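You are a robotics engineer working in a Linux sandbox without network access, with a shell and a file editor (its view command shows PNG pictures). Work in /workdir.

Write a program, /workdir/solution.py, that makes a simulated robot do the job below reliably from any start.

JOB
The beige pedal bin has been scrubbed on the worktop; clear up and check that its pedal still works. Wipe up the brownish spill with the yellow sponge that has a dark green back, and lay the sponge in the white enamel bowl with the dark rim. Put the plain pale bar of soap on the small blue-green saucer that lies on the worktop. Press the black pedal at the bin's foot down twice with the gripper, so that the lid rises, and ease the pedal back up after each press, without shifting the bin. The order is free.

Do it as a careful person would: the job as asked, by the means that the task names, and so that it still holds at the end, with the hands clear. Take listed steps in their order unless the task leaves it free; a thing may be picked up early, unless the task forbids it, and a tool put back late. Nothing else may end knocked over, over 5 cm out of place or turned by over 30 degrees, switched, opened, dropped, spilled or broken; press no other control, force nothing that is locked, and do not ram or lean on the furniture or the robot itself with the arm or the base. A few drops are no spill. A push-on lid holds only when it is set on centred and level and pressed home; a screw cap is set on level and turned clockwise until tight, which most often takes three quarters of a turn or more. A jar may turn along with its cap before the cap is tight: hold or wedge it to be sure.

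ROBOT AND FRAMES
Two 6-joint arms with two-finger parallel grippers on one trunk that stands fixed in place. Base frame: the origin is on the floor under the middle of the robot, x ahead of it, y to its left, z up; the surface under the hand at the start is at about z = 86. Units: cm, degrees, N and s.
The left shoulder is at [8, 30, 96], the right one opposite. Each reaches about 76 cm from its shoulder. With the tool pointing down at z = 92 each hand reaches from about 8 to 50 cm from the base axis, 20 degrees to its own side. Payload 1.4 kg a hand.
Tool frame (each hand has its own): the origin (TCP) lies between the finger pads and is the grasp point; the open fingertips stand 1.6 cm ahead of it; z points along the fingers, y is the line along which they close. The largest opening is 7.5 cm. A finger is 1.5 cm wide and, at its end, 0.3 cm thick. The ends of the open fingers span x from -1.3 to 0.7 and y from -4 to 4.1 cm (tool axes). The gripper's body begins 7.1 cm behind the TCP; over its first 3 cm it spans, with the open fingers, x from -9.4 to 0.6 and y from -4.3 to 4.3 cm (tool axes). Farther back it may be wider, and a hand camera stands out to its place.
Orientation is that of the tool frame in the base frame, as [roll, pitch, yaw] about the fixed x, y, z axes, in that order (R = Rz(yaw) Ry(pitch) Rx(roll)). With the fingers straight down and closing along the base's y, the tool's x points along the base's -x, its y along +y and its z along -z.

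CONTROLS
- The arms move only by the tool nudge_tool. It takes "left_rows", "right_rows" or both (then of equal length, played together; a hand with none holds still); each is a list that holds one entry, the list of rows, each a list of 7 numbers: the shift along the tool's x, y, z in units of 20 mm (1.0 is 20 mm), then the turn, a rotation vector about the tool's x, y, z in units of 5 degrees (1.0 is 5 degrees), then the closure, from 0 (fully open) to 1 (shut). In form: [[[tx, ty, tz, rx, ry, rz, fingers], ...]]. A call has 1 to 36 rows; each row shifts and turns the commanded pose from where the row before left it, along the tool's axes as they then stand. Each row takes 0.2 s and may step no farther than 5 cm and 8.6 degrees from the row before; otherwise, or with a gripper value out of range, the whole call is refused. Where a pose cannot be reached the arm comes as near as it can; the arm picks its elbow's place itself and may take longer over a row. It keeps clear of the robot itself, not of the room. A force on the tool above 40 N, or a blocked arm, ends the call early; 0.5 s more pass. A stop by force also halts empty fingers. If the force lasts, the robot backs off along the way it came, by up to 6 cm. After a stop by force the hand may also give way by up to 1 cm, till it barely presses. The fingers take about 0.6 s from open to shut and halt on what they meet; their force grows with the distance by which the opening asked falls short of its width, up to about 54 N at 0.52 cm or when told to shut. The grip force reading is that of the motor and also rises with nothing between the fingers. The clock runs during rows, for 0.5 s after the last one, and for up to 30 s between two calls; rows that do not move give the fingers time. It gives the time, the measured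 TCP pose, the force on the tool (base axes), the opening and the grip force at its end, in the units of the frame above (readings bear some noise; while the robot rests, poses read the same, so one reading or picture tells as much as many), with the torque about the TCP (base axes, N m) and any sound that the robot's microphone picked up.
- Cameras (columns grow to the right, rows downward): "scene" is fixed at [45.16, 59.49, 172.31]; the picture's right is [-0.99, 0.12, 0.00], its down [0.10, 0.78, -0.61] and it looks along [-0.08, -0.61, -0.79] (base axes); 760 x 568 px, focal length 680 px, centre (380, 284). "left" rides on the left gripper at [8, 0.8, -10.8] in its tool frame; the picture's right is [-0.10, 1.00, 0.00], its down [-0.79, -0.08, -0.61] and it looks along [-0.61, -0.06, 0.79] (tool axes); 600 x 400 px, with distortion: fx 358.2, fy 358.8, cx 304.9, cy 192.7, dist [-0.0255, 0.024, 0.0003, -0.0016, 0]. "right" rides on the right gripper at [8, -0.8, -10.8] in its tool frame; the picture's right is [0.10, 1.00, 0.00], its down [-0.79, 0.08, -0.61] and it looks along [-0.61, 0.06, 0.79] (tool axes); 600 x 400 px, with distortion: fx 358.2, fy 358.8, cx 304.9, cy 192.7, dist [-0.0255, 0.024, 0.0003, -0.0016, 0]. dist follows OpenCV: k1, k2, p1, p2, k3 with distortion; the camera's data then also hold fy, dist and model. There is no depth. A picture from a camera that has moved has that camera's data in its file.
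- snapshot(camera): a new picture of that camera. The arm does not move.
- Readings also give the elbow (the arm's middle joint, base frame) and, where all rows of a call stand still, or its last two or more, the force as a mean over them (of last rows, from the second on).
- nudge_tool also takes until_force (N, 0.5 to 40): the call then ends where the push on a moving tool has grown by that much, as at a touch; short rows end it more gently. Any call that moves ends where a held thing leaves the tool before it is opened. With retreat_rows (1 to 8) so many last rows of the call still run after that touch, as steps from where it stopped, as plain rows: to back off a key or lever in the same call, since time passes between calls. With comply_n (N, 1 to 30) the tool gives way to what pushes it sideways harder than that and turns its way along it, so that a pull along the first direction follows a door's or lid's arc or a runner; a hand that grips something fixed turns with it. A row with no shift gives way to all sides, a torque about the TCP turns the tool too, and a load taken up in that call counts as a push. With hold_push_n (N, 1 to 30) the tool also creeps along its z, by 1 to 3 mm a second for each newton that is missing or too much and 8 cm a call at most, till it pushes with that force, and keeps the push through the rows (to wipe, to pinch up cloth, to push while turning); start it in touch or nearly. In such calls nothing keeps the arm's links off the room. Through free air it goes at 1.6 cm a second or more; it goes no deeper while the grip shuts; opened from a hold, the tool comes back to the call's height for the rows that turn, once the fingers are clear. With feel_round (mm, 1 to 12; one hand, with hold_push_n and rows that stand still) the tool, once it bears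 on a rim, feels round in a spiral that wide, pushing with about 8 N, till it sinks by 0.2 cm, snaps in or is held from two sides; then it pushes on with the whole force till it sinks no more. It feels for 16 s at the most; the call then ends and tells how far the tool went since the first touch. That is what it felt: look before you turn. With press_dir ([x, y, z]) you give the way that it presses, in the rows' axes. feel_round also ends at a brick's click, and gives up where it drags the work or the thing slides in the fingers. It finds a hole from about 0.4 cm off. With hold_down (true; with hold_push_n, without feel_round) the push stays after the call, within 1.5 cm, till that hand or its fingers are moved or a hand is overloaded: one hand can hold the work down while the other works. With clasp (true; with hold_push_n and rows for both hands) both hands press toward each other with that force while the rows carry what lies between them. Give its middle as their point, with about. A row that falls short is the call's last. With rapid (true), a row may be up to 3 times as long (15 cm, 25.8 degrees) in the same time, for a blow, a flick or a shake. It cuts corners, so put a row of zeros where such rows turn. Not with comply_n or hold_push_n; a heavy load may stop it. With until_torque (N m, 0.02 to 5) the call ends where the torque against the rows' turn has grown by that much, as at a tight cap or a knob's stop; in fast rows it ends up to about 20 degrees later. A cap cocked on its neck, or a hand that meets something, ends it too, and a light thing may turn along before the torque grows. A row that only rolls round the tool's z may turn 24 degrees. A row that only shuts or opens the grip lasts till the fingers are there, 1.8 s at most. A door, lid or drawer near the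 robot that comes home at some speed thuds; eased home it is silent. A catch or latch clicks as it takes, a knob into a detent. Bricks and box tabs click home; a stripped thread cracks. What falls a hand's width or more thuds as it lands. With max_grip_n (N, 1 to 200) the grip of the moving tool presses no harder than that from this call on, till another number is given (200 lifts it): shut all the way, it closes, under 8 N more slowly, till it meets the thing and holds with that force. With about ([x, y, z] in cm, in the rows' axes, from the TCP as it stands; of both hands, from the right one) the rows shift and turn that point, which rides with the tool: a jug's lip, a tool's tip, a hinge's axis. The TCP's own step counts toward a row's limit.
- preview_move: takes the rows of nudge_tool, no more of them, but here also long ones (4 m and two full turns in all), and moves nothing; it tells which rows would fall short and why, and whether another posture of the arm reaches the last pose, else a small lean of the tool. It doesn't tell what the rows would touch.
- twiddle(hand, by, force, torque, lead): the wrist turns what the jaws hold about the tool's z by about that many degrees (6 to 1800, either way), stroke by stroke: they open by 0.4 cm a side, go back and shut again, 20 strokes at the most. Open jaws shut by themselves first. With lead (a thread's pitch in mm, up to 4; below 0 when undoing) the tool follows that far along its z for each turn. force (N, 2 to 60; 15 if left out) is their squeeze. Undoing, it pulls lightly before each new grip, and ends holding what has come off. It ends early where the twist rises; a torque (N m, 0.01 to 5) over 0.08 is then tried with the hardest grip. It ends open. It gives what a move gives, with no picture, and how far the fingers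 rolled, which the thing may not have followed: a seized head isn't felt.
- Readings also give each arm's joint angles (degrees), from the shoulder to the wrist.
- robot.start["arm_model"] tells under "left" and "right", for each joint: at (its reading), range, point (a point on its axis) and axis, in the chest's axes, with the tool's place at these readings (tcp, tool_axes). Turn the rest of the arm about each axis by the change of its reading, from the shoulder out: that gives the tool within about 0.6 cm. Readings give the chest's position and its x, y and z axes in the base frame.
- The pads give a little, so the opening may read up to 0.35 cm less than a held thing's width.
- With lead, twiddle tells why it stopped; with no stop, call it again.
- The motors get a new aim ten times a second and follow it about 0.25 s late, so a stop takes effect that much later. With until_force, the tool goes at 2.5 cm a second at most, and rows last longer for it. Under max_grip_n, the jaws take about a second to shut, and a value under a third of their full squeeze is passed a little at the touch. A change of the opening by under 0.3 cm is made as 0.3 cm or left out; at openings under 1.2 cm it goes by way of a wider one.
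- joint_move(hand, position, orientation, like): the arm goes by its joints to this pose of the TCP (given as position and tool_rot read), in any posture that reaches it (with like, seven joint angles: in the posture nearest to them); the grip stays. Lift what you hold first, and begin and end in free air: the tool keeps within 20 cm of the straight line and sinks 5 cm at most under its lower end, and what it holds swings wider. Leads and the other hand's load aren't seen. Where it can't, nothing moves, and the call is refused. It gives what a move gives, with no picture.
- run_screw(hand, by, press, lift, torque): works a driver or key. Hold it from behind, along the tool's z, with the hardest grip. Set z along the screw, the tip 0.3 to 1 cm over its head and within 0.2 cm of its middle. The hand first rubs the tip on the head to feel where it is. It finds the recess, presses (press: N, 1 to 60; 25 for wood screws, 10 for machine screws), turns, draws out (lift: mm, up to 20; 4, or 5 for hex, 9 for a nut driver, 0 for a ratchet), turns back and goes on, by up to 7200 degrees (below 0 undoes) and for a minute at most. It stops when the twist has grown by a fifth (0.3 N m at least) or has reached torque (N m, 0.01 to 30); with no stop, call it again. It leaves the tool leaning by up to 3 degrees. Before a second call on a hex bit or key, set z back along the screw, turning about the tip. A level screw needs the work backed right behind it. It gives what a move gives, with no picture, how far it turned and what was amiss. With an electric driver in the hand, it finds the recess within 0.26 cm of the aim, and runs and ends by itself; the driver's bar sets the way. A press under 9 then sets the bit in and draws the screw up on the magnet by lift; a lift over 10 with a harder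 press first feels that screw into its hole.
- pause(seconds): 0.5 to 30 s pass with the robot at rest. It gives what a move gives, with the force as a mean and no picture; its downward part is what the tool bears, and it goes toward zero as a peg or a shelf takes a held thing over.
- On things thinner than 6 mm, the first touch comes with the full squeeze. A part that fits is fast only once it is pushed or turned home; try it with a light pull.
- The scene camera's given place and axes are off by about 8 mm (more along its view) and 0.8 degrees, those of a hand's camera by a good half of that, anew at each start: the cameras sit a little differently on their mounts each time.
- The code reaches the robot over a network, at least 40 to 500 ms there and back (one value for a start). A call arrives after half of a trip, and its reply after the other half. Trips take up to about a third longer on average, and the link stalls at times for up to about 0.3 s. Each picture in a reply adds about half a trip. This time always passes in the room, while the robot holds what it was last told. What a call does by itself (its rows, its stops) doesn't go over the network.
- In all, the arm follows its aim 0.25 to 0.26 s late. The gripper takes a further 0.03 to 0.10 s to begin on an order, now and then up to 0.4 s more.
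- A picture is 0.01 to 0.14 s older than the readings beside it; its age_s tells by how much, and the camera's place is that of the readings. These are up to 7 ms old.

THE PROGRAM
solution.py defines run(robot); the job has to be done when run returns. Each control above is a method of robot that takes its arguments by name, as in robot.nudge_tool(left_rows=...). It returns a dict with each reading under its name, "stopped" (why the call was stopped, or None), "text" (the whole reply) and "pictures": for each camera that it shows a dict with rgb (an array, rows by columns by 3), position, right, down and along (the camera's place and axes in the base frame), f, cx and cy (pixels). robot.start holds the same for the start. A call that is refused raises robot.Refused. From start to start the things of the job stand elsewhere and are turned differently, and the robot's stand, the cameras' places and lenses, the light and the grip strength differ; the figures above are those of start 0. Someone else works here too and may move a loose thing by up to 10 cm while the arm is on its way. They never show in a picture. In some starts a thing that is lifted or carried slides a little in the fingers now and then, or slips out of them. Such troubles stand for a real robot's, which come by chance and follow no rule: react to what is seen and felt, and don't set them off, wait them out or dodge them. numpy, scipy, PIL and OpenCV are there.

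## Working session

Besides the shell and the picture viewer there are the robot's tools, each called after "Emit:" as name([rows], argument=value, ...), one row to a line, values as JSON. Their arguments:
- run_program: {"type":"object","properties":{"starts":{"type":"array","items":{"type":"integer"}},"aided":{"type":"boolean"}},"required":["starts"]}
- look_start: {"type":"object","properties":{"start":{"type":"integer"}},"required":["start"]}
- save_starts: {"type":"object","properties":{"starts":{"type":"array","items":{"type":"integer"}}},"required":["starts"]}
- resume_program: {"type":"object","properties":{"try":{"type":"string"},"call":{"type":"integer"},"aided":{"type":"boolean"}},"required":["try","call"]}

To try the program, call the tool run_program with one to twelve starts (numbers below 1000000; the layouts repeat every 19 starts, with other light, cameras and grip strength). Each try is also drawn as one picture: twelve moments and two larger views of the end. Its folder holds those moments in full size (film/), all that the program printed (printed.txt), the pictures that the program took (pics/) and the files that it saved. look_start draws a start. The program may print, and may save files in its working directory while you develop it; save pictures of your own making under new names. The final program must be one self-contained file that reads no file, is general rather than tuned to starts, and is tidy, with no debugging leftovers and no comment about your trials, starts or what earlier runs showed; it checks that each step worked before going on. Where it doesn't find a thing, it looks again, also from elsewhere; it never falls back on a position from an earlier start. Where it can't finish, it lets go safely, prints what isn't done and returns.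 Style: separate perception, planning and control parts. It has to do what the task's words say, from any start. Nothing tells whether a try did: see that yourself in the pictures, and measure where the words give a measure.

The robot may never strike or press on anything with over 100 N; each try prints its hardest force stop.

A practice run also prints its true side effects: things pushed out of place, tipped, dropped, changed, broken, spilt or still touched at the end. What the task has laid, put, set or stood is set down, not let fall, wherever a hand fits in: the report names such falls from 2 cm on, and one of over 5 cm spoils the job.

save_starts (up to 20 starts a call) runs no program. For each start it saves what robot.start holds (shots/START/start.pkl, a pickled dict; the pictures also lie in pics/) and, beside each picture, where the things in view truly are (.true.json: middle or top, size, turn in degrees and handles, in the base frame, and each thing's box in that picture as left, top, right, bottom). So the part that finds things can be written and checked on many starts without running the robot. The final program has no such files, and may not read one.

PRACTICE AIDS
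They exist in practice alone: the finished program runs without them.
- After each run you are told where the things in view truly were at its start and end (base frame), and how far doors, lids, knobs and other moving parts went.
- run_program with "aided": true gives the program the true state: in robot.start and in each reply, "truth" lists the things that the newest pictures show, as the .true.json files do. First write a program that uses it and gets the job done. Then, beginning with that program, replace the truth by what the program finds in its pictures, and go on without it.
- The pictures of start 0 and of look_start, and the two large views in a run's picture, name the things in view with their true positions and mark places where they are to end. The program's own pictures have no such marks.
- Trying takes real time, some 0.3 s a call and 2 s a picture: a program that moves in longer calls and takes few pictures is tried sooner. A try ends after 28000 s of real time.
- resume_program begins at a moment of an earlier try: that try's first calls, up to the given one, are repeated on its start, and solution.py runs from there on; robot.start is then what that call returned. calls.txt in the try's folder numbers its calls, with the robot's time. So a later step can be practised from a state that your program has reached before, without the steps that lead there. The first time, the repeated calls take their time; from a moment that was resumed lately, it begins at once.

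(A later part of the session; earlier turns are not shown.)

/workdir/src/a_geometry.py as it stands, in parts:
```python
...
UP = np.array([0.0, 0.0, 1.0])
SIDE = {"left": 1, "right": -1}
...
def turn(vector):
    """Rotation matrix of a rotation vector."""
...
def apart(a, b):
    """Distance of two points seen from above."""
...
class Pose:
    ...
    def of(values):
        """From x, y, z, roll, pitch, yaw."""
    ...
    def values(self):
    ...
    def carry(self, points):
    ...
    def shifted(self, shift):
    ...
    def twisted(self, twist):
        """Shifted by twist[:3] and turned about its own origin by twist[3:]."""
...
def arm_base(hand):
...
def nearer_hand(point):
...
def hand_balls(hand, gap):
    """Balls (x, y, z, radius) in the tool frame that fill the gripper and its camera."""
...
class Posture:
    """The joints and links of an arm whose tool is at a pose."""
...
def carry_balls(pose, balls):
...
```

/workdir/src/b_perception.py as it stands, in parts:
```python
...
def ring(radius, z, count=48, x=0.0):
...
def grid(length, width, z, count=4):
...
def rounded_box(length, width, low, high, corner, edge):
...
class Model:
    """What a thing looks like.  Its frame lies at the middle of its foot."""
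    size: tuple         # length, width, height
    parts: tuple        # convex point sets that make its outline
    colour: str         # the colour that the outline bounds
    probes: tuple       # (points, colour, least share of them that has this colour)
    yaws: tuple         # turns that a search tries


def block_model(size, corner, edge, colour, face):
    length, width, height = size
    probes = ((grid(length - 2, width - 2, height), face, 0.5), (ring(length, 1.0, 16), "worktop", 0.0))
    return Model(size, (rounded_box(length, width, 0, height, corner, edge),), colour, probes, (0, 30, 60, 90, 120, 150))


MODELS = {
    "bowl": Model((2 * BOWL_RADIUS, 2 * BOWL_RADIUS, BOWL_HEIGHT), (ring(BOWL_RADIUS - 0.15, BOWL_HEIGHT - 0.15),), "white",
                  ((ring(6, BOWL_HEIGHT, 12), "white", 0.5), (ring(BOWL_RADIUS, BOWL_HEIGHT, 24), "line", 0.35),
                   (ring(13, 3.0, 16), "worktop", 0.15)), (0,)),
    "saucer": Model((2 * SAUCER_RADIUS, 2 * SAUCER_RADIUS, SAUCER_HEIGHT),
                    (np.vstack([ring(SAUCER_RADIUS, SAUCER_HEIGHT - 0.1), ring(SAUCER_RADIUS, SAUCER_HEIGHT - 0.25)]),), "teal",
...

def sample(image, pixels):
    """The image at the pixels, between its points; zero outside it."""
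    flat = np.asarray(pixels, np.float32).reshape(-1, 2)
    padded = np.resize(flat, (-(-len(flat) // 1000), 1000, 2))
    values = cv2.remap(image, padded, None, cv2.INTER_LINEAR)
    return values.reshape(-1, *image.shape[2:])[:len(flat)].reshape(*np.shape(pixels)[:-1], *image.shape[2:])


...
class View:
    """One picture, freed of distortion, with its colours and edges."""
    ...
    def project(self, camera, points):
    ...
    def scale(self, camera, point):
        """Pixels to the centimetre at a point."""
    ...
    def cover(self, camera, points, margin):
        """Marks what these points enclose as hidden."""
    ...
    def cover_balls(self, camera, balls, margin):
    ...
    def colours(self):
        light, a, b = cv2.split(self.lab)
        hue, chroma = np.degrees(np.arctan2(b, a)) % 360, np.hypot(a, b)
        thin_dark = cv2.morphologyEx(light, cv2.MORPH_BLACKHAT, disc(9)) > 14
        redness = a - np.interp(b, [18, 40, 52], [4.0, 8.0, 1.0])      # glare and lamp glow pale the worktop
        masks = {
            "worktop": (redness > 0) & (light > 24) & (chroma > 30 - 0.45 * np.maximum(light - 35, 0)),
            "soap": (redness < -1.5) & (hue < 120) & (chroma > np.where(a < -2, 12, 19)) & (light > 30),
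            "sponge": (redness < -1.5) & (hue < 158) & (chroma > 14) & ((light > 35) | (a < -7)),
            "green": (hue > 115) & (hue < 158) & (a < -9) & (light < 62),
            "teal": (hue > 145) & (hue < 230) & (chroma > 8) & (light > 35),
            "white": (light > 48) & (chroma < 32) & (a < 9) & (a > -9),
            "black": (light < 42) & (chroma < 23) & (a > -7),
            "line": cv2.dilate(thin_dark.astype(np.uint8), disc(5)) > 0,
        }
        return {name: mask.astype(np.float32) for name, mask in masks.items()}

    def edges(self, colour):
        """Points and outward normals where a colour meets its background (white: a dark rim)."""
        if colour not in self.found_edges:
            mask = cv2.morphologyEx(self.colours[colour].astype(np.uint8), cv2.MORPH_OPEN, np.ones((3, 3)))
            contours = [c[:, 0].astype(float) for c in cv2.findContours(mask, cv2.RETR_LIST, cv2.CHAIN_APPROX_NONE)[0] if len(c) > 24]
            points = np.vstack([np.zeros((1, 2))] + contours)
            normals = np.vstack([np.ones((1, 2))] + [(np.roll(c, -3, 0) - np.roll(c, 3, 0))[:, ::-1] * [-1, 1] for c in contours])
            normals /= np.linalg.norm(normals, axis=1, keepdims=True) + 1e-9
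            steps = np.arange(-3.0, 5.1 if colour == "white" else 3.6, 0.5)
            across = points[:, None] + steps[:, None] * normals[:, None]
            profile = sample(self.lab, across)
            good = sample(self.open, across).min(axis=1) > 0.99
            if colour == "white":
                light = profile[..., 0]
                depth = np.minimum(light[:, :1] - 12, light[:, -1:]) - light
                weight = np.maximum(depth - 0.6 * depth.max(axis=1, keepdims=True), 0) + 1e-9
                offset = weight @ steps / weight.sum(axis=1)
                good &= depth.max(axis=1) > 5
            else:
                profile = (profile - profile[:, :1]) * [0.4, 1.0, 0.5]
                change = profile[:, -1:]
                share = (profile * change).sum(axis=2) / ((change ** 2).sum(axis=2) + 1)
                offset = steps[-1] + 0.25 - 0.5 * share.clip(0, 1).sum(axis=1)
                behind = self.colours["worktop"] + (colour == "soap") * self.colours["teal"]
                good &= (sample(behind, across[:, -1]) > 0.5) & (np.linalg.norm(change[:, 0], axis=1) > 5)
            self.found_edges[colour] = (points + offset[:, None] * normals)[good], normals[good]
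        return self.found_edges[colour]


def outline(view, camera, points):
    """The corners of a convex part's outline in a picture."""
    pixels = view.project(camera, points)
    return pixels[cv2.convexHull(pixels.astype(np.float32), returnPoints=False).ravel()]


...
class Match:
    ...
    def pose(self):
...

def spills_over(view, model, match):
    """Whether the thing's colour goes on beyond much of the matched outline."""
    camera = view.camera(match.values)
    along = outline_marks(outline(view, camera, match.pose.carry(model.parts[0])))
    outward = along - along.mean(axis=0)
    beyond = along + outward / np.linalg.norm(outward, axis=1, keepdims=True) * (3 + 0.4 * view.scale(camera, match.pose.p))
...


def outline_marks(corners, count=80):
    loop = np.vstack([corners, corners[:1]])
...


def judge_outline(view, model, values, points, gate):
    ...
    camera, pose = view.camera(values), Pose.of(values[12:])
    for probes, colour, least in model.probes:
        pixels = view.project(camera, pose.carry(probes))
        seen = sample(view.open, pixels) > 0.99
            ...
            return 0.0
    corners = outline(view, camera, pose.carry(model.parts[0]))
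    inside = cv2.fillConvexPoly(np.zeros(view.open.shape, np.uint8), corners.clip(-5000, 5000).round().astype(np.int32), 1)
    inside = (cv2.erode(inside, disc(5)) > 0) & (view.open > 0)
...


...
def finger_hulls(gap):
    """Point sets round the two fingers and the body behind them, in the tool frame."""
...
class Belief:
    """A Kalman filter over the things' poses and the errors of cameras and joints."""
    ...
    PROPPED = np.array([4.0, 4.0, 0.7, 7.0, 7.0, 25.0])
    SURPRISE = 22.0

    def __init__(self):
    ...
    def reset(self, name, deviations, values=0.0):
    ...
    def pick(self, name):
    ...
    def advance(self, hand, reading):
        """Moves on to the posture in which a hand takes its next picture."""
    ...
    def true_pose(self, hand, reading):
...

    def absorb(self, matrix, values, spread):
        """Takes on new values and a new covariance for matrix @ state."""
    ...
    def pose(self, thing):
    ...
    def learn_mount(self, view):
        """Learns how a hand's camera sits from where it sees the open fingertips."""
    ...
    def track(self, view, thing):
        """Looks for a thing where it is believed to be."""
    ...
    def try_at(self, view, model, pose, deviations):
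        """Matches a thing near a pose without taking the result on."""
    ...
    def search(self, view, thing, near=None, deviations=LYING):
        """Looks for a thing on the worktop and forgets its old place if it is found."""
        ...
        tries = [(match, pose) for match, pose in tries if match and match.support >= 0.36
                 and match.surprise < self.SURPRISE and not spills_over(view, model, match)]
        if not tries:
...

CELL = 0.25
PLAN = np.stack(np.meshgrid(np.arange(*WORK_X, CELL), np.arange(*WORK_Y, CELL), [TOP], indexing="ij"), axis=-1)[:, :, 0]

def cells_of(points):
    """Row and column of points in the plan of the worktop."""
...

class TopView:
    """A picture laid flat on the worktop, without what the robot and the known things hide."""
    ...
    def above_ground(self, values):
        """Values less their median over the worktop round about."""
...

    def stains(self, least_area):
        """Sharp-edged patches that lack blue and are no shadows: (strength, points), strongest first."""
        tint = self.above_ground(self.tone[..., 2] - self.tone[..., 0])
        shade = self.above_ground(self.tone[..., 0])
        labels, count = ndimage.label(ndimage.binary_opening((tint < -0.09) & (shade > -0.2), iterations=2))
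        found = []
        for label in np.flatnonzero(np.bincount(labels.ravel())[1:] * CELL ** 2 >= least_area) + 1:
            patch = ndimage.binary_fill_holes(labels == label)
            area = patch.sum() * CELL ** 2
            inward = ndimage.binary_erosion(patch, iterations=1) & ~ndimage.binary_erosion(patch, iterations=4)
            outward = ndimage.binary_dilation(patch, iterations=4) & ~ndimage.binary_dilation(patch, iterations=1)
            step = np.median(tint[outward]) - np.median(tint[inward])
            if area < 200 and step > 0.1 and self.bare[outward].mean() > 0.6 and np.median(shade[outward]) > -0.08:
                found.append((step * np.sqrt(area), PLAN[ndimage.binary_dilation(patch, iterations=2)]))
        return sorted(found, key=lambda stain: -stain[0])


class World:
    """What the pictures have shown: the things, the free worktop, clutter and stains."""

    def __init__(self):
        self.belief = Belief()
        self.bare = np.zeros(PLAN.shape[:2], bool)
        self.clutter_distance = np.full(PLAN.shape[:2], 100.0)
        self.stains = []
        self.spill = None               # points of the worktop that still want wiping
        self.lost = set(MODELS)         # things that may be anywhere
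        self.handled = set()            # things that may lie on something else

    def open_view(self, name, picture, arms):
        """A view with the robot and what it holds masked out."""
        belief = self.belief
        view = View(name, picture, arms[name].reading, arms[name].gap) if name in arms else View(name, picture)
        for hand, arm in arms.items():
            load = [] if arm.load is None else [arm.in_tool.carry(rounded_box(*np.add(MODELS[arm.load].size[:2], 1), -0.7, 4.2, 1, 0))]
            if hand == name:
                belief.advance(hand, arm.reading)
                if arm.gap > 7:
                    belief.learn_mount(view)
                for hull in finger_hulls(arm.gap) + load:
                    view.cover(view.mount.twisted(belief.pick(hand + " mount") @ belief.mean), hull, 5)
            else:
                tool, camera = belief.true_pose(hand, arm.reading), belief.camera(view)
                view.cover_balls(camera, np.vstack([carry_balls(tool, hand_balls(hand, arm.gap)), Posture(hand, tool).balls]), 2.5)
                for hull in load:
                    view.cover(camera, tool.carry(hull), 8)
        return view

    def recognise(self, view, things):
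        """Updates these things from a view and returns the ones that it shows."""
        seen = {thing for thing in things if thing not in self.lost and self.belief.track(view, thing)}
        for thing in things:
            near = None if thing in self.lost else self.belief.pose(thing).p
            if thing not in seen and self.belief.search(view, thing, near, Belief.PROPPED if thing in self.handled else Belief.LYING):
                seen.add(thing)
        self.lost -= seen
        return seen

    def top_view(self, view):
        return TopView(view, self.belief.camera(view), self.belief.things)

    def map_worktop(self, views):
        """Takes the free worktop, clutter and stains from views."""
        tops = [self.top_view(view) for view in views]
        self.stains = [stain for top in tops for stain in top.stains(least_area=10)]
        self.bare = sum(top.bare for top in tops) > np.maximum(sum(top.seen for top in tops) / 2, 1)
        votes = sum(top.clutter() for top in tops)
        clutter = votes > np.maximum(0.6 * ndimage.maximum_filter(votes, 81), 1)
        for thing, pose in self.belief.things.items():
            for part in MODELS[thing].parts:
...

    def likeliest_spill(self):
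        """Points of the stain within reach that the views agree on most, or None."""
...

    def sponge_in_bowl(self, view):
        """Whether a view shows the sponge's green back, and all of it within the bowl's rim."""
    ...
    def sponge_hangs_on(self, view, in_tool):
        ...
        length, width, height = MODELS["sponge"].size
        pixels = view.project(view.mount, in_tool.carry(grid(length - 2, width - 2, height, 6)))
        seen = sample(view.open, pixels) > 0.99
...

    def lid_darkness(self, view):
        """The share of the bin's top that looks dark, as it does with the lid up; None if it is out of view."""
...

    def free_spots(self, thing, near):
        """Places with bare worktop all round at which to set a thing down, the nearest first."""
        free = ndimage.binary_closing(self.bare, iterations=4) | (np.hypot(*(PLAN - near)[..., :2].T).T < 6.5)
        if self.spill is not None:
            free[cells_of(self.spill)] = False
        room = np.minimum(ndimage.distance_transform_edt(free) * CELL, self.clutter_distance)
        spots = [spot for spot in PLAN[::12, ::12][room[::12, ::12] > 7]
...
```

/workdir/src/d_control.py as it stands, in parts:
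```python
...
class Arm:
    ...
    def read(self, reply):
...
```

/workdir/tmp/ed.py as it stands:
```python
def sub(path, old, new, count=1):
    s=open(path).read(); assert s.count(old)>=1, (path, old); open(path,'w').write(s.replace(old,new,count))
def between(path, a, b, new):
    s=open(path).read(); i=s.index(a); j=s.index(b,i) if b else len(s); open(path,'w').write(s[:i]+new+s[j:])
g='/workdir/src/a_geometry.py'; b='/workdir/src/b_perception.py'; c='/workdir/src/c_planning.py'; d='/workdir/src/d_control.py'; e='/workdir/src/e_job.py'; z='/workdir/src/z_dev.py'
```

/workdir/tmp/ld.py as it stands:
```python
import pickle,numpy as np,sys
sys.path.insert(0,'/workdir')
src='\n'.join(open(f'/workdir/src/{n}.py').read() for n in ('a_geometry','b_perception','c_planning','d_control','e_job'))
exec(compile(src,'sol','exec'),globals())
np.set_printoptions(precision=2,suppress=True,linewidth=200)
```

View /workdir/tmp/v.png

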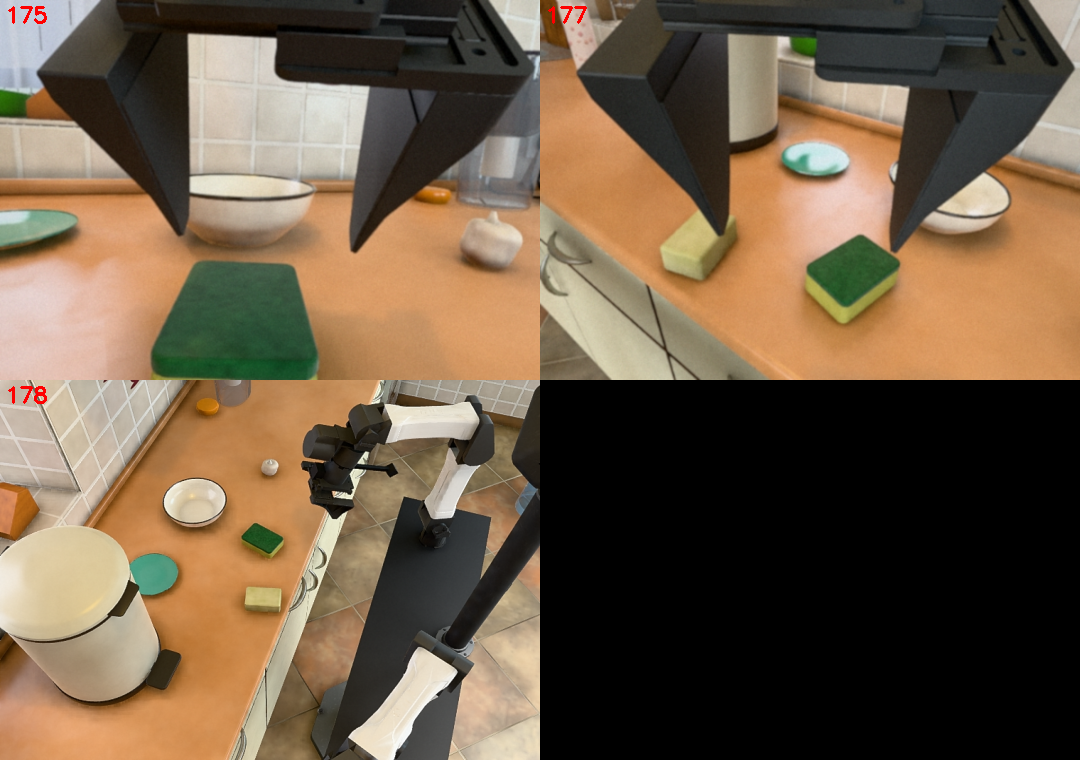

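```bash
cd /workdir; rm -rf tmp/src_v2; cp -r src tmp/src_v2; cat > tmp/e1.py <<'P'
exec(open('/workdir/tmp/ed.py').read())
# --- perception
sub(b,'''    probes: tuple       # (points, colour, least share of them that has this colour)''','''    probes: tuple       # (points, colour, least share of them that has this colour); the first holds from any side''')
sub(b,'''    probes = ((grid(length - 2, width - 2, height), face, 0.5), (ring(length, 1.0, 16), "worktop", 0.0))''',
'''    probes = ((grid(length - 2, width - 2, height / 2), colour, 0.4), (grid(length - 2, width - 2, height), face, 0.4),
              (ring(length, 1.0, 16), "worktop", 0.0))''')
sub(b,'''        masks = {
            "worktop": (redness > 0) & (light > 24) & (chroma > 30 - 0.45 * np.maximum(light - 35, 0)),''','''        green = (hue > 115) & (hue < np.where(light < 45, 185, 158)) & (a < -9) & (light < 62)
        masks = {
            "worktop": (redness > 0) & (light > 24) & (chroma > 30 - 0.45 * np.maximum(light - 35, 0)),
            "warm": (a > 2) & (b > 12) & (light > 20),                  # the worktop, also in shade or mirroring a thing''')
sub(b,'''            "sponge": (redness < -1.5) & (hue < 158) & (chroma > 14) & ((light > 35) | (a < -7)),
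            "green": (hue > 115) & (hue < 158) & (a < -9) & (light < 62),''','''            "sponge": (redness < -1.5) & (hue < 158) & (chroma > 14) & ((light > 35) | (a < -7)) | green,
            "green": green,''')
sub(b,'''                behind = self.colours["worktop"] + (colour == "soap") * self.colours["teal"]
''','''                behind = sum(self.colours[name] for name in BACKGROUNDS.get(colour, ["worktop"]))
''')
sub(b,'''

def sample(image, pixels):''','''BACKGROUNDS = {"soap": ("worktop", "warm", "teal"), "sponge": ("worktop", "warm")}


def sample(image, pixels):''')
sub(b,'''    def edges(self, colour):''','''    def share(self, colour, camera, points, unseen):
        """The share of the points in view that has a colour; unseen if hardly any are in view."""
        pixels = self.project(camera, points)
        seen = sample(self.open, pixels) > 0.99
        return float(sample(self.colours[colour], pixels[seen]).mean()) if seen.sum() >= max(3, len(points) / 4) else unseen

    def edges(self, colour):''')
between(b,'def spills_over(','def outline_marks(','''def looks_right(view, model, match):
    """Whether all probes agree with a match, and the thing's colour ends at its outline."""
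    camera = view.camera(match.values)
    if any(view.share(colour, camera, match.pose.carry(points), 1.0) < least for points, colour, least in model.probes):
        return False
    along = outline_marks(outline(view, camera, match.pose.carry(model.parts[0])))
    outward = along - along.mean(axis=0)
    beyond = along + outward / np.linalg.norm(outward, axis=1, keepdims=True) * (3 + 0.4 * view.scale(camera, match.pose.p))
    return model.colour in ("white", "black") or sample(view.colours[model.colour] * view.open, beyond).mean() < 0.25


''')
between(b,'''    for probes, colour, least in model.probes:
        pixels = view.project(camera, pose.carry(probes))''','    corners = outline(view, camera, pose.carry(model.parts[0]))\n    inside','''    probes, colour, least = model.probes[0]
    if view.share(colour, camera, pose.carry(probes), 1.0) < least:
        return 0.0
''')
sub(b,'and not spills_over(view, model, match)]','and looks_right(view, model, match)]')
sub(b,'''    SURPRISE = 22.0
''','''    HELD = np.array([0.6, 0.6, 0.8, 4.0, 8.0, 4.0])
    SURPRISE = 22.0
''')
sub(b,'''CELL = 0.25
''','''CELL = 0.25
''')
between(b,'    def stains(self, least_area):','class World:','''    def stains(self, least_area):
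        """Sharp-edged patches that lack blue and are no shadows: (strength, points)."""
        blueness = self.tone[..., 2] - self.tone[..., 0]
        tint, shade = self.above_ground(blueness), self.above_ground(self.tone[..., 0])
        inland = ndimage.binary_erosion(self.bare, iterations=3)
        steepness = ndimage.maximum_filter(np.hypot(*np.gradient(cv2.GaussianBlur(blueness, (0, 0), 1))) * inland, 5)
        labels, _ = ndimage.label(ndimage.binary_opening((tint < -0.09) & (shade > -0.2), iterations=2))
        found = []
        for label in np.flatnonzero(np.bincount(labels.ravel())[1:] * CELL ** 2 >= least_area) + 1:
            patch = ndimage.binary_fill_holes(labels == label)
            depth = ndimage.distance_transform_edt(patch)
            outward = ndimage.binary_dilation(patch, iterations=4) & ~ndimage.binary_dilation(patch)
            border, free = inland & (depth == 1), self.bare[outward].mean()
            step = np.median(tint[outward]) - np.median(tint[(depth > 1) & (depth <= 4)])
            if patch.sum() * CELL ** 2 < 200 and border.any() and step > 0.1 and free > 0.72 and np.median(shade[outward]) > -0.08:
                strength = min(np.median(steepness[border]) - 0.035, 0.035) * (free - 0.6) * depth.max() ** 2
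                if strength > 0:
                    found.append((strength, PLAN[ndimage.binary_dilation(patch, iterations=2)]))
        return found


''')
sub(b,'''        self.clutter_distance = np.full(PLAN.shape[:2], 100.0)
        self.stains = []
        self.spill = None               # points of the worktop that still want wiping
''','''        self.clutter_distance = np.full(PLAN.shape[:2], 100.0)
        self.edge_distance = np.zeros(PLAN.shape[:2])
        self.spills = []                # point sets on the worktop that still want wiping
''')
between(b,'    def open_view(','    def top_view(','''    def open_view(self, name, picture, arms):
        """A view with the robot masked out, and what the hands other than its own hold."""
        belief = self.belief
        view = View(name, picture, arms[name].reading, arms[name].gap) if name in arms else View(name, picture)
        for hand, arm in arms.items():
            if hand == name:
                belief.advance(hand, arm.reading)
                if arm.gap > 7:
                    belief.learn_mount(view)
                for hull in finger_hulls(arm.gap):
                    view.cover(belief.mount(view), hull, 5)
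            else:
                tool, camera = belief.true_pose(hand, arm.reading), belief.camera(view)
                view.cover_balls(camera, np.vstack([carry_balls(tool, hand_balls(hand, arm.gap)), Posture(hand, tool).balls]), 2.5)
                if arm.load:
                    view.cover(camera, (tool @ arm.in_tool).carry(padded_block(arm.load)), 8)
        return view

    def locate_load(self, view, thing, in_tool):
        """The pose in the tool frame of a held thing, lower if a hand's view shows that it has slid; masks it out."""
        tool, model = self.belief.true_pose(view.name, view.carrier), MODELS[thing]
        matches = [self.belief.try_at(view, model, (tool @ in_tool).shifted(-drop * UP), Belief.HELD) for drop in (0, 1.2, 2.4)]
        match = max(filter(None, matches), key=lambda match: match.support, default=None)
        if match:
            seen = view.carrier.twisted(match.values[:6]).inverse @ match.pose
            slide = (tool @ in_tool).carry(model.parts[0])[:, 2].min() - (tool @ seen).carry(model.parts[0])[:, 2].min()
            if slide > 0.8:
                in_tool = tool.inverse @ (tool @ in_tool).shifted(-slide * UP)
        view.cover(self.belief.mount(view), in_tool.carry(padded_block(thing)), 5)
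        view.found_edges.clear()
        return in_tool

    def vacant(self, view, thing):
        """Whether a view shows bare worktop where a thing is believed to be."""
        camera, pose, (_, width, height) = self.belief.camera(view), self.belief.pose(thing), MODELS[thing].size
        steep = camera.p[2] - pose.p[2] > 0.3 * apart(camera.p, pose.p)
        return thing != "pedal" and steep and view.share("worktop", camera, pose.carry(ring(0.3 * width, 0.6 * height, 16)), 0.0) > 0.6

    def recognise(self, view, things):
        """Updates these things from a view and returns the ones that it shows."""
        seen = {thing for thing in things if thing not in self.lost and self.belief.track(view, thing)}
        for thing in things:
            near = None if thing in self.lost else self.belief.pose(thing).p
            if thing in seen or self.belief.search(view, thing, near, Belief.PROPPED if thing in self.handled else Belief.LYING):
                seen.add(thing)
            elif near is not None and self.vacant(view, thing):
                self.lost.add(thing)
        self.lost -= seen
        return seen

''')
sub(b,'''    def absorb(self, matrix''','''    def mount(self, view):
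        """The pose of a hand's camera in the tool frame."""
        return view.mount.twisted(self.pick(view.name + " mount") @ self.mean)

    def absorb(self, matrix''')
sub(b,'''class TopView:''','''def padded_block(thing):
    length, width, height = MODELS[thing].size
    return rounded_box(length + 1, width + 1, -0.7, height + 0.7, 1, 0)


class TopView:''')
sub(b,'''        """Takes the free worktop, clutter and stains from views."""
        tops = [self.top_view(view) for view in views]
        self.stains = [stain for top in tops for stain in top.stains(least_area=10)]
        self.bare = sum(top.bare for top in tops) > np.maximum(sum(top.seen for top in tops) / 2, 1)
''','''        """Takes the worktop's extent, its free parts and clutter from top views."""
        self.bare = sum(top.bare for top in tops) > np.maximum(sum(top.seen for top in tops) / 2, 1)
        hull = cv2.convexHull(np.argwhere(ndimage.binary_opening(self.bare, iterations=6))[:, ::-1].astype(np.int32))
        if hull is not None:
            self.edge_distance = ndimage.distance_transform_edt(cv2.fillConvexPoly(np.zeros(self.bare.shape, np.uint8), hull, 1)) * CELL
''')
sub(b,'def map_worktop(self, views):','def map_worktop(self, tops):')
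between(b,'    def likeliest_spill(','    def sponge_in_bowl(','''    def find_spills(self, tops):
        """Notes the stain within reach that top views agree on most, and any other nearly as plain."""
        stains = [(strength, points) for top in tops for strength, points in top.stains(least_area=10)
                  if apart(points[0], arm_base(nearer_hand(points[0]))) < 64 and self.edge_distance[cells_of(points)].min() > 5]
        stains.sort(key=lambda stain: -stain[0])
        groups = []
        while stains:
            middle = stains[0][1].mean(axis=0)
            groups.append([stain for stain in stains if apart(stain[1].mean(axis=0), middle) < 4])
            stains = [stain for stain in stains if apart(stain[1].mean(axis=0), middle) >= 4]
        totals = np.array([sum(strength for strength, _ in group) for group in groups])
        self.spills = []
        for index in np.argsort(-totals)[:2]:
            votes = np.zeros(PLAN.shape[:2], int)
            for _, points in groups[index] + groups[index][:1]:
                votes[cells_of(points)] += 1
            if totals[index] > totals.max() / 2:
                self.spills.append(PLAN[votes >= 2])

    def leftovers(self, view, spill):
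        """Whether a view shows a stain at a spill's place, and the share of that place that it shows."""
        top = self.top_view(view)
        old = np.zeros(PLAN.shape[:2], bool)
        old[cells_of(spill)] = True
        near = ndimage.distance_transform_edt(~old) * CELL < 2.5
        return any(near[cells_of(points)].mean() > 0.7 for _, points in top.stains(least_area=1.5)), top.bare[old].mean()

''')
between(b,'''        pixels = view.project(view.mount, in_tool.carry(grid(length - 2''','    def lid_darkness(','''        return view.share("sponge", view.mount, in_tool.carry(grid(length - 2, width - 2, height, 6)), 0.0) > 0.8

''')
between(b,'''        pixels = view.project(camera, points)
        seen = sample(view.open, pixels) > 0.99
        return float(sample(view.colours["black"]''','    def free_spots(','''        return view.share("black", camera, points, None) if camera.p[2] > points[0, 2] + 10 else None

''')
sub(b,'''        if self.spill is not None:
            free[cells_of(self.spill)] = False
''','''        for spill in self.spills:
            free[cells_of(spill)] = False
''')
sub(b,'''room = np.minimum(ndimage.distance_transform_edt(free) * CELL, self.clutter_distance)''','''room = np.min([ndimage.distance_transform_edt(free) * CELL, self.clutter_distance, self.edge_distance], axis=0)''')
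P
python3 tmp/e1.py; cat > tmp/t_sp.py <<'P'
exec(open('/workdir/tmp/ld.py').read())
import glob
for f in sorted(glob.glob('tmp/tops/*.pkl')):
    tops,p,things=pickle.load(open(f,'rb')); T=[]
    if f[9:12] in('010',): continue
    for seen,bare,tone in tops:
        t=TopView.__new__(TopView); t.seen,t.bare,t.tone=seen,bare,tone.astype(np.float32); T.append(t)
    W=World()
    for k,v in things.items(): W.belief.reset(k,[1]*6,v)
    W.map_worktop(T); W.find_spills(T)
    S=[(s,pts) for t in T for s,pts in t.stains(10)]
    print(f[9:-4],[((s.mean(0)-p)[:2].round(1).tolist(),len(s)/16,W.edge_distance[cells_of(s)].min().round(1)) for s in W.spills],'true %.2f'%sum(s for s,q in S if apart(q.mean(0),p)<4),'false',sorted([round(float(s),2) for s,q in S if apart(q.mean(0),p)>=4 and q[0,0]<70])[::-1][:3])
P
OMP_NUM_THREADS=1 python3 tmp/t_sp.py | sed 's/np.float64//g'
```

```text
025_start0 [([-0.4, 0.4], 47.3125, (12.0))] true 5.35 false [0.06, 0.03]
025_start14 [([0.6, -0.7], 55.75, (11.8))] true 5.89 false [0.26, 0.11, 0.02]
025_start3 [([-0.5, -0.4], 41.0, (12.0))] true 3.83 false [0.77, 0.19, 0.08]
026_start0 [([-0.4, 0.4], 47.0625, (12.0))] true 5.22 false [0.07, 0.01]
026_start14 [([0.6, -0.7], 56.3125, (12.0))] true 5.74 false [0.31, 0.1, 0.08]
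028_start2 [([-0.1, -0.3], 48.5, (12.8))] true 4.16 false [0.07, 0.01]
028_start3 [([-0.2, -0.6], 43.75, (12.5))] true 3.93 false [0.62, 0.18, 0.08]
028_start4 [([-0.2, 0.3], 52.4375, (12.8))] true 3.24 false [0.25]
028_start6 [([0.3, -0.3], 53.1875, (11.8))] true 5.72 false [0.19, 0.06]
029_start1 [([0.2, 0.1], 53.625, (12.5))] true 6.15 false [0.47, 0.02, 0.02]
029_start10 [([-0.1, 0.1], 49.8125, (12.8))] true 3.16 false [0.12, 0.11]
029_start11 [([-0.1, -0.2], 55.9375, (11.8))] true 6.37 false [0.05, 0.03, 0.02]
029_start12 [([0.6, 0.1], 52.9375, (12.5))] true 5.66 false [0.28, 0.01]
029_start13 [([0.5, -0.4], 50.5625, (11.5))] true 3.78 false [0.43, 0.25, 0.24]
029_start15 [([0.3, 0.3], 47.625, (12.5))] true 4.73 false []
029_start22 [([0.3, -1.0], 44.625, (12.5))] true 3.68 false [0.09, 0.02, 0.0]
029_start23 [([-0.6, 0.1], 50.8125, (12.2))] true 4.16 false []
029_start5 [([-0.0, 0.4], 48.625, (12.0))] true 5.59 false [0.71, 0.46, 0.06]
029_start7 [([-0.2, -0.3], 47.25, (12.2))] true 2.95 false [0.32]
029_start8 [([-0.4, 0.1], 55.4375, (11.5))] true 6.28 false [0.32, 0.02, 0.01]
029_start9 [([-0.4, 0.3], 50.5, (13.0))] true 3.91 false [0.49, 0.42, 0.2]
```

```bash
cd /workdir; cat > tmp/rel.py <<'P'
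import sys,glob,pickle,numpy as np
exec(open('/workdir/src/a_geometry.py').read())
for d in sorted(glob.glob(sys.argv[1])):
    rec=pickle.load(open(d+'/rec.pkl','rb')); rd=lambda r,h:Pose.of([*r[h+'_position'],*r[h+'_tool_rot']])
    aim={h:rd(rec[0][2],h) for h in SIDE}; hist=[]; was=0
    for i,(n,k,r) in enumerate(rec):
        if n!='nudge_tool': continue
        h='left' if 'left_rows' in k else 'right'; clo=k[h+'_rows'][0][-1][6]
        for row in k[h+'_rows'][0]: aim[h]=aim[h]@Pose(np.array(row[:3])*2,turn(np.array(row[3:6])*5))
        if r['stopped']: aim[h]=rd(r,h)
        T={t['name']:t for t in r.get('truth',[])}
        c=min([(np.linalg.norm(np.array(T[x]['centre'])-rd(r,h).p),x) for x in('sponge','olive soap bar') if x in T],default=None)
        if c: hist.append((len(k[h+'_rows'][0]),round(rd(r,h).p[2]-aim[h].p[2],1),T[c[1]]['centre'][2],c[1]))
        if was and clo<0.1:
            j=len(hist)-2
            while hist[j][0]==1: j-=1
            if j<len(hist)-2: print(d[9:],c[1][:4],' '.join('%.1f@%.1f'%(x[1],x[2]-hist[-1][2]) for x in hist[j:-1]))
        was=clo>0.9
P
python3 tmp/rel.py 'runs/02[89]*'
```

```text
start2 oliv -0.8@1.6 -0.4@1.5 -1.0@0.3 -0.6@0.4 -0.1@0.4
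start2 spon 1.1@0.1 0.8@0.1
start2 spon 0.4@3.9 0.9@3.8 0.4@2.8 0.6@2.5 0.7@2.2 1.1@2.1
start3 oliv -0.4@1.1 -0.3@0.7 -0.4@0.0 0.1@0.0 0.6@0.0
start3 spon 1.5@0.0 1.2@0.0
start3 spon 0.5@2.9 0.4@2.2 0.4@1.7 0.7@1.5 0.9@1.3 1.1@1.0
start4 oliv -1.0@1.7 -0.6@1.6 -1.1@0.6 -0.6@0.6 -0.2@0.5
start4 spon 0.3@2.4 0.4@2.0 0.5@1.6 0.4@1.0 0.4@0.5 0.4@0.1 0.8@0.1 1.0@0.0
start4 spon 0.4@2.4 0.5@2.0 0.5@1.5 0.5@1.0 0.5@0.4 0.6@0.1 0.9@0.1 1.1@0.0
start4 spon 0.0@2.1 0.1@1.7 0.3@1.4 0.5@1.1 0.4@0.5 0.5@0.1 0.8@0.1
start6 oliv -1.4@0.5 -1.2@0.3 -0.7@0.3
start6 spon 0.1@2.0 0.0@1.5 0.1@1.0 0.0@0.5 0.1@0.1 0.4@0.0 0.9@0.0
start6 spon 0.5@0.0 0.2@0.0
start6 spon 0.6@1.7 1.0@1.6 0.8@0.9 0.9@0.6 1.1@0.3 1.4@0.1
start1 oliv -0.4@1.5 -0.2@1.2 -0.1@0.8 -0.1@0.3 0.2@0.0 0.6@0.0
start1 spon 1.4@0.0 1.1@0.0
start1 spon 0.3@1.4 0.6@1.3 1.1@1.3
start10 spon 1.3@0.0 1.0@0.0
start10 spon -0.2@0.0 -0.4@0.0
start10 spon 0.5@1.0 0.8@0.8 1.0@0.5 1.1@0.2
start11 oliv -1.6@1.0 -1.1@1.0 -0.7@0.9
start11 spon 0.8@0.0 0.6@0.0
start11 spon 0.3@1.5 0.5@1.3 0.8@1.1 1.1@0.9
start12 oliv -0.8@1.4 -0.3@1.4
start12 spon 1.1@0.0 0.9@0.0
start12 spon 0.5@1.6 0.5@1.1 0.4@0.6 0.5@0.1 0.8@0.0 1.2@0.0
start12 spon 0.4@2.7 0.3@2.0 0.2@1.4 0.2@0.9 0.6@0.8 0.7@0.5 0.9@0.3 1.1@0.0
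start13 oliv -0.4@1.6 -0.4@1.0 -0.4@0.6 -0.5@0.0 -0.0@0.0 0.5@0.0
start13 spon -0.4@4.5 -0.1@4.3 -0.0@4.0 -0.1@3.4 0.1@3.1
start13 spon 0.4@2.0 0.6@1.7 0.6@1.2 0.6@0.6 0.5@0.2 0.8@0.1 1.1@0.1
start13 spon 1.4@0.0 1.1@0.0
start13 spon 0.3@1.9 0.7@1.8 0.9@1.5
start15 oliv -1.2@1.1 -0.7@1.1
start15 spon -0.5@3.6 -0.3@3.2 -0.0@3.0 0.2@2.8
start15 spon 0.8@0.0 0.5@0.0
start15 spon 0.2@1.3 0.7@1.3 0.8@0.8 0.8@0.4
start22 oliv -0.5@0.1 0.1@0.2
start22 spon 1.5@0.0 1.2@0.0
start22 spon 0.8@2.1 1.1@2.0 1.2@1.6 1.6@1.6
start23 oliv -1.1@0.9 -0.4@1.0
start23 spon 0.4@1.8 0.5@1.4 0.4@0.8 0.4@0.3 0.5@0.1 0.8@0.0 1.1@0.0
start23 spon -0.2@6.3 0.0@6.1
start23 spon -0.3@5.1 -0.1@4.8 0.1@4.6 0.2@4.2 0.3@3.7
start23 oliv -0.2@7.3 -0.0@6.9 -0.0@6.5 0.1@6.1 0.2@5.7 0.2@5.3 0.4@4.9
start5 oliv -0.8@0.9 -0.3@0.9 -0.3@0.4 -0.2@0.1
start5 spon 1.6@0.0 1.3@0.0
start5 spon 0.3@1.5 0.8@1.6
start7 oliv -1.1@1.2 -0.5@1.3
start7 spon 1.2@0.0 0.9@0.0
start8 oliv -1.0@0.8 -0.8@0.4 -0.4@0.4
start8 spon 1.1@0.0 0.9@0.0
start8 spon 0.2@1.4 0.8@1.6
start9 oliv -0.7@1.3 -0.5@1.1 -0.3@0.7 -0.2@0.3 0.0@0.0
start9 spon 1.5@0.0 1.2@0.0
start9 spon 0.6@1.7 0.9@1.4 0.2@0.3 0.3@0.0 0.5@-0.1 0.9@-0.2 1.1@-0.3 1.6@-0.3
```

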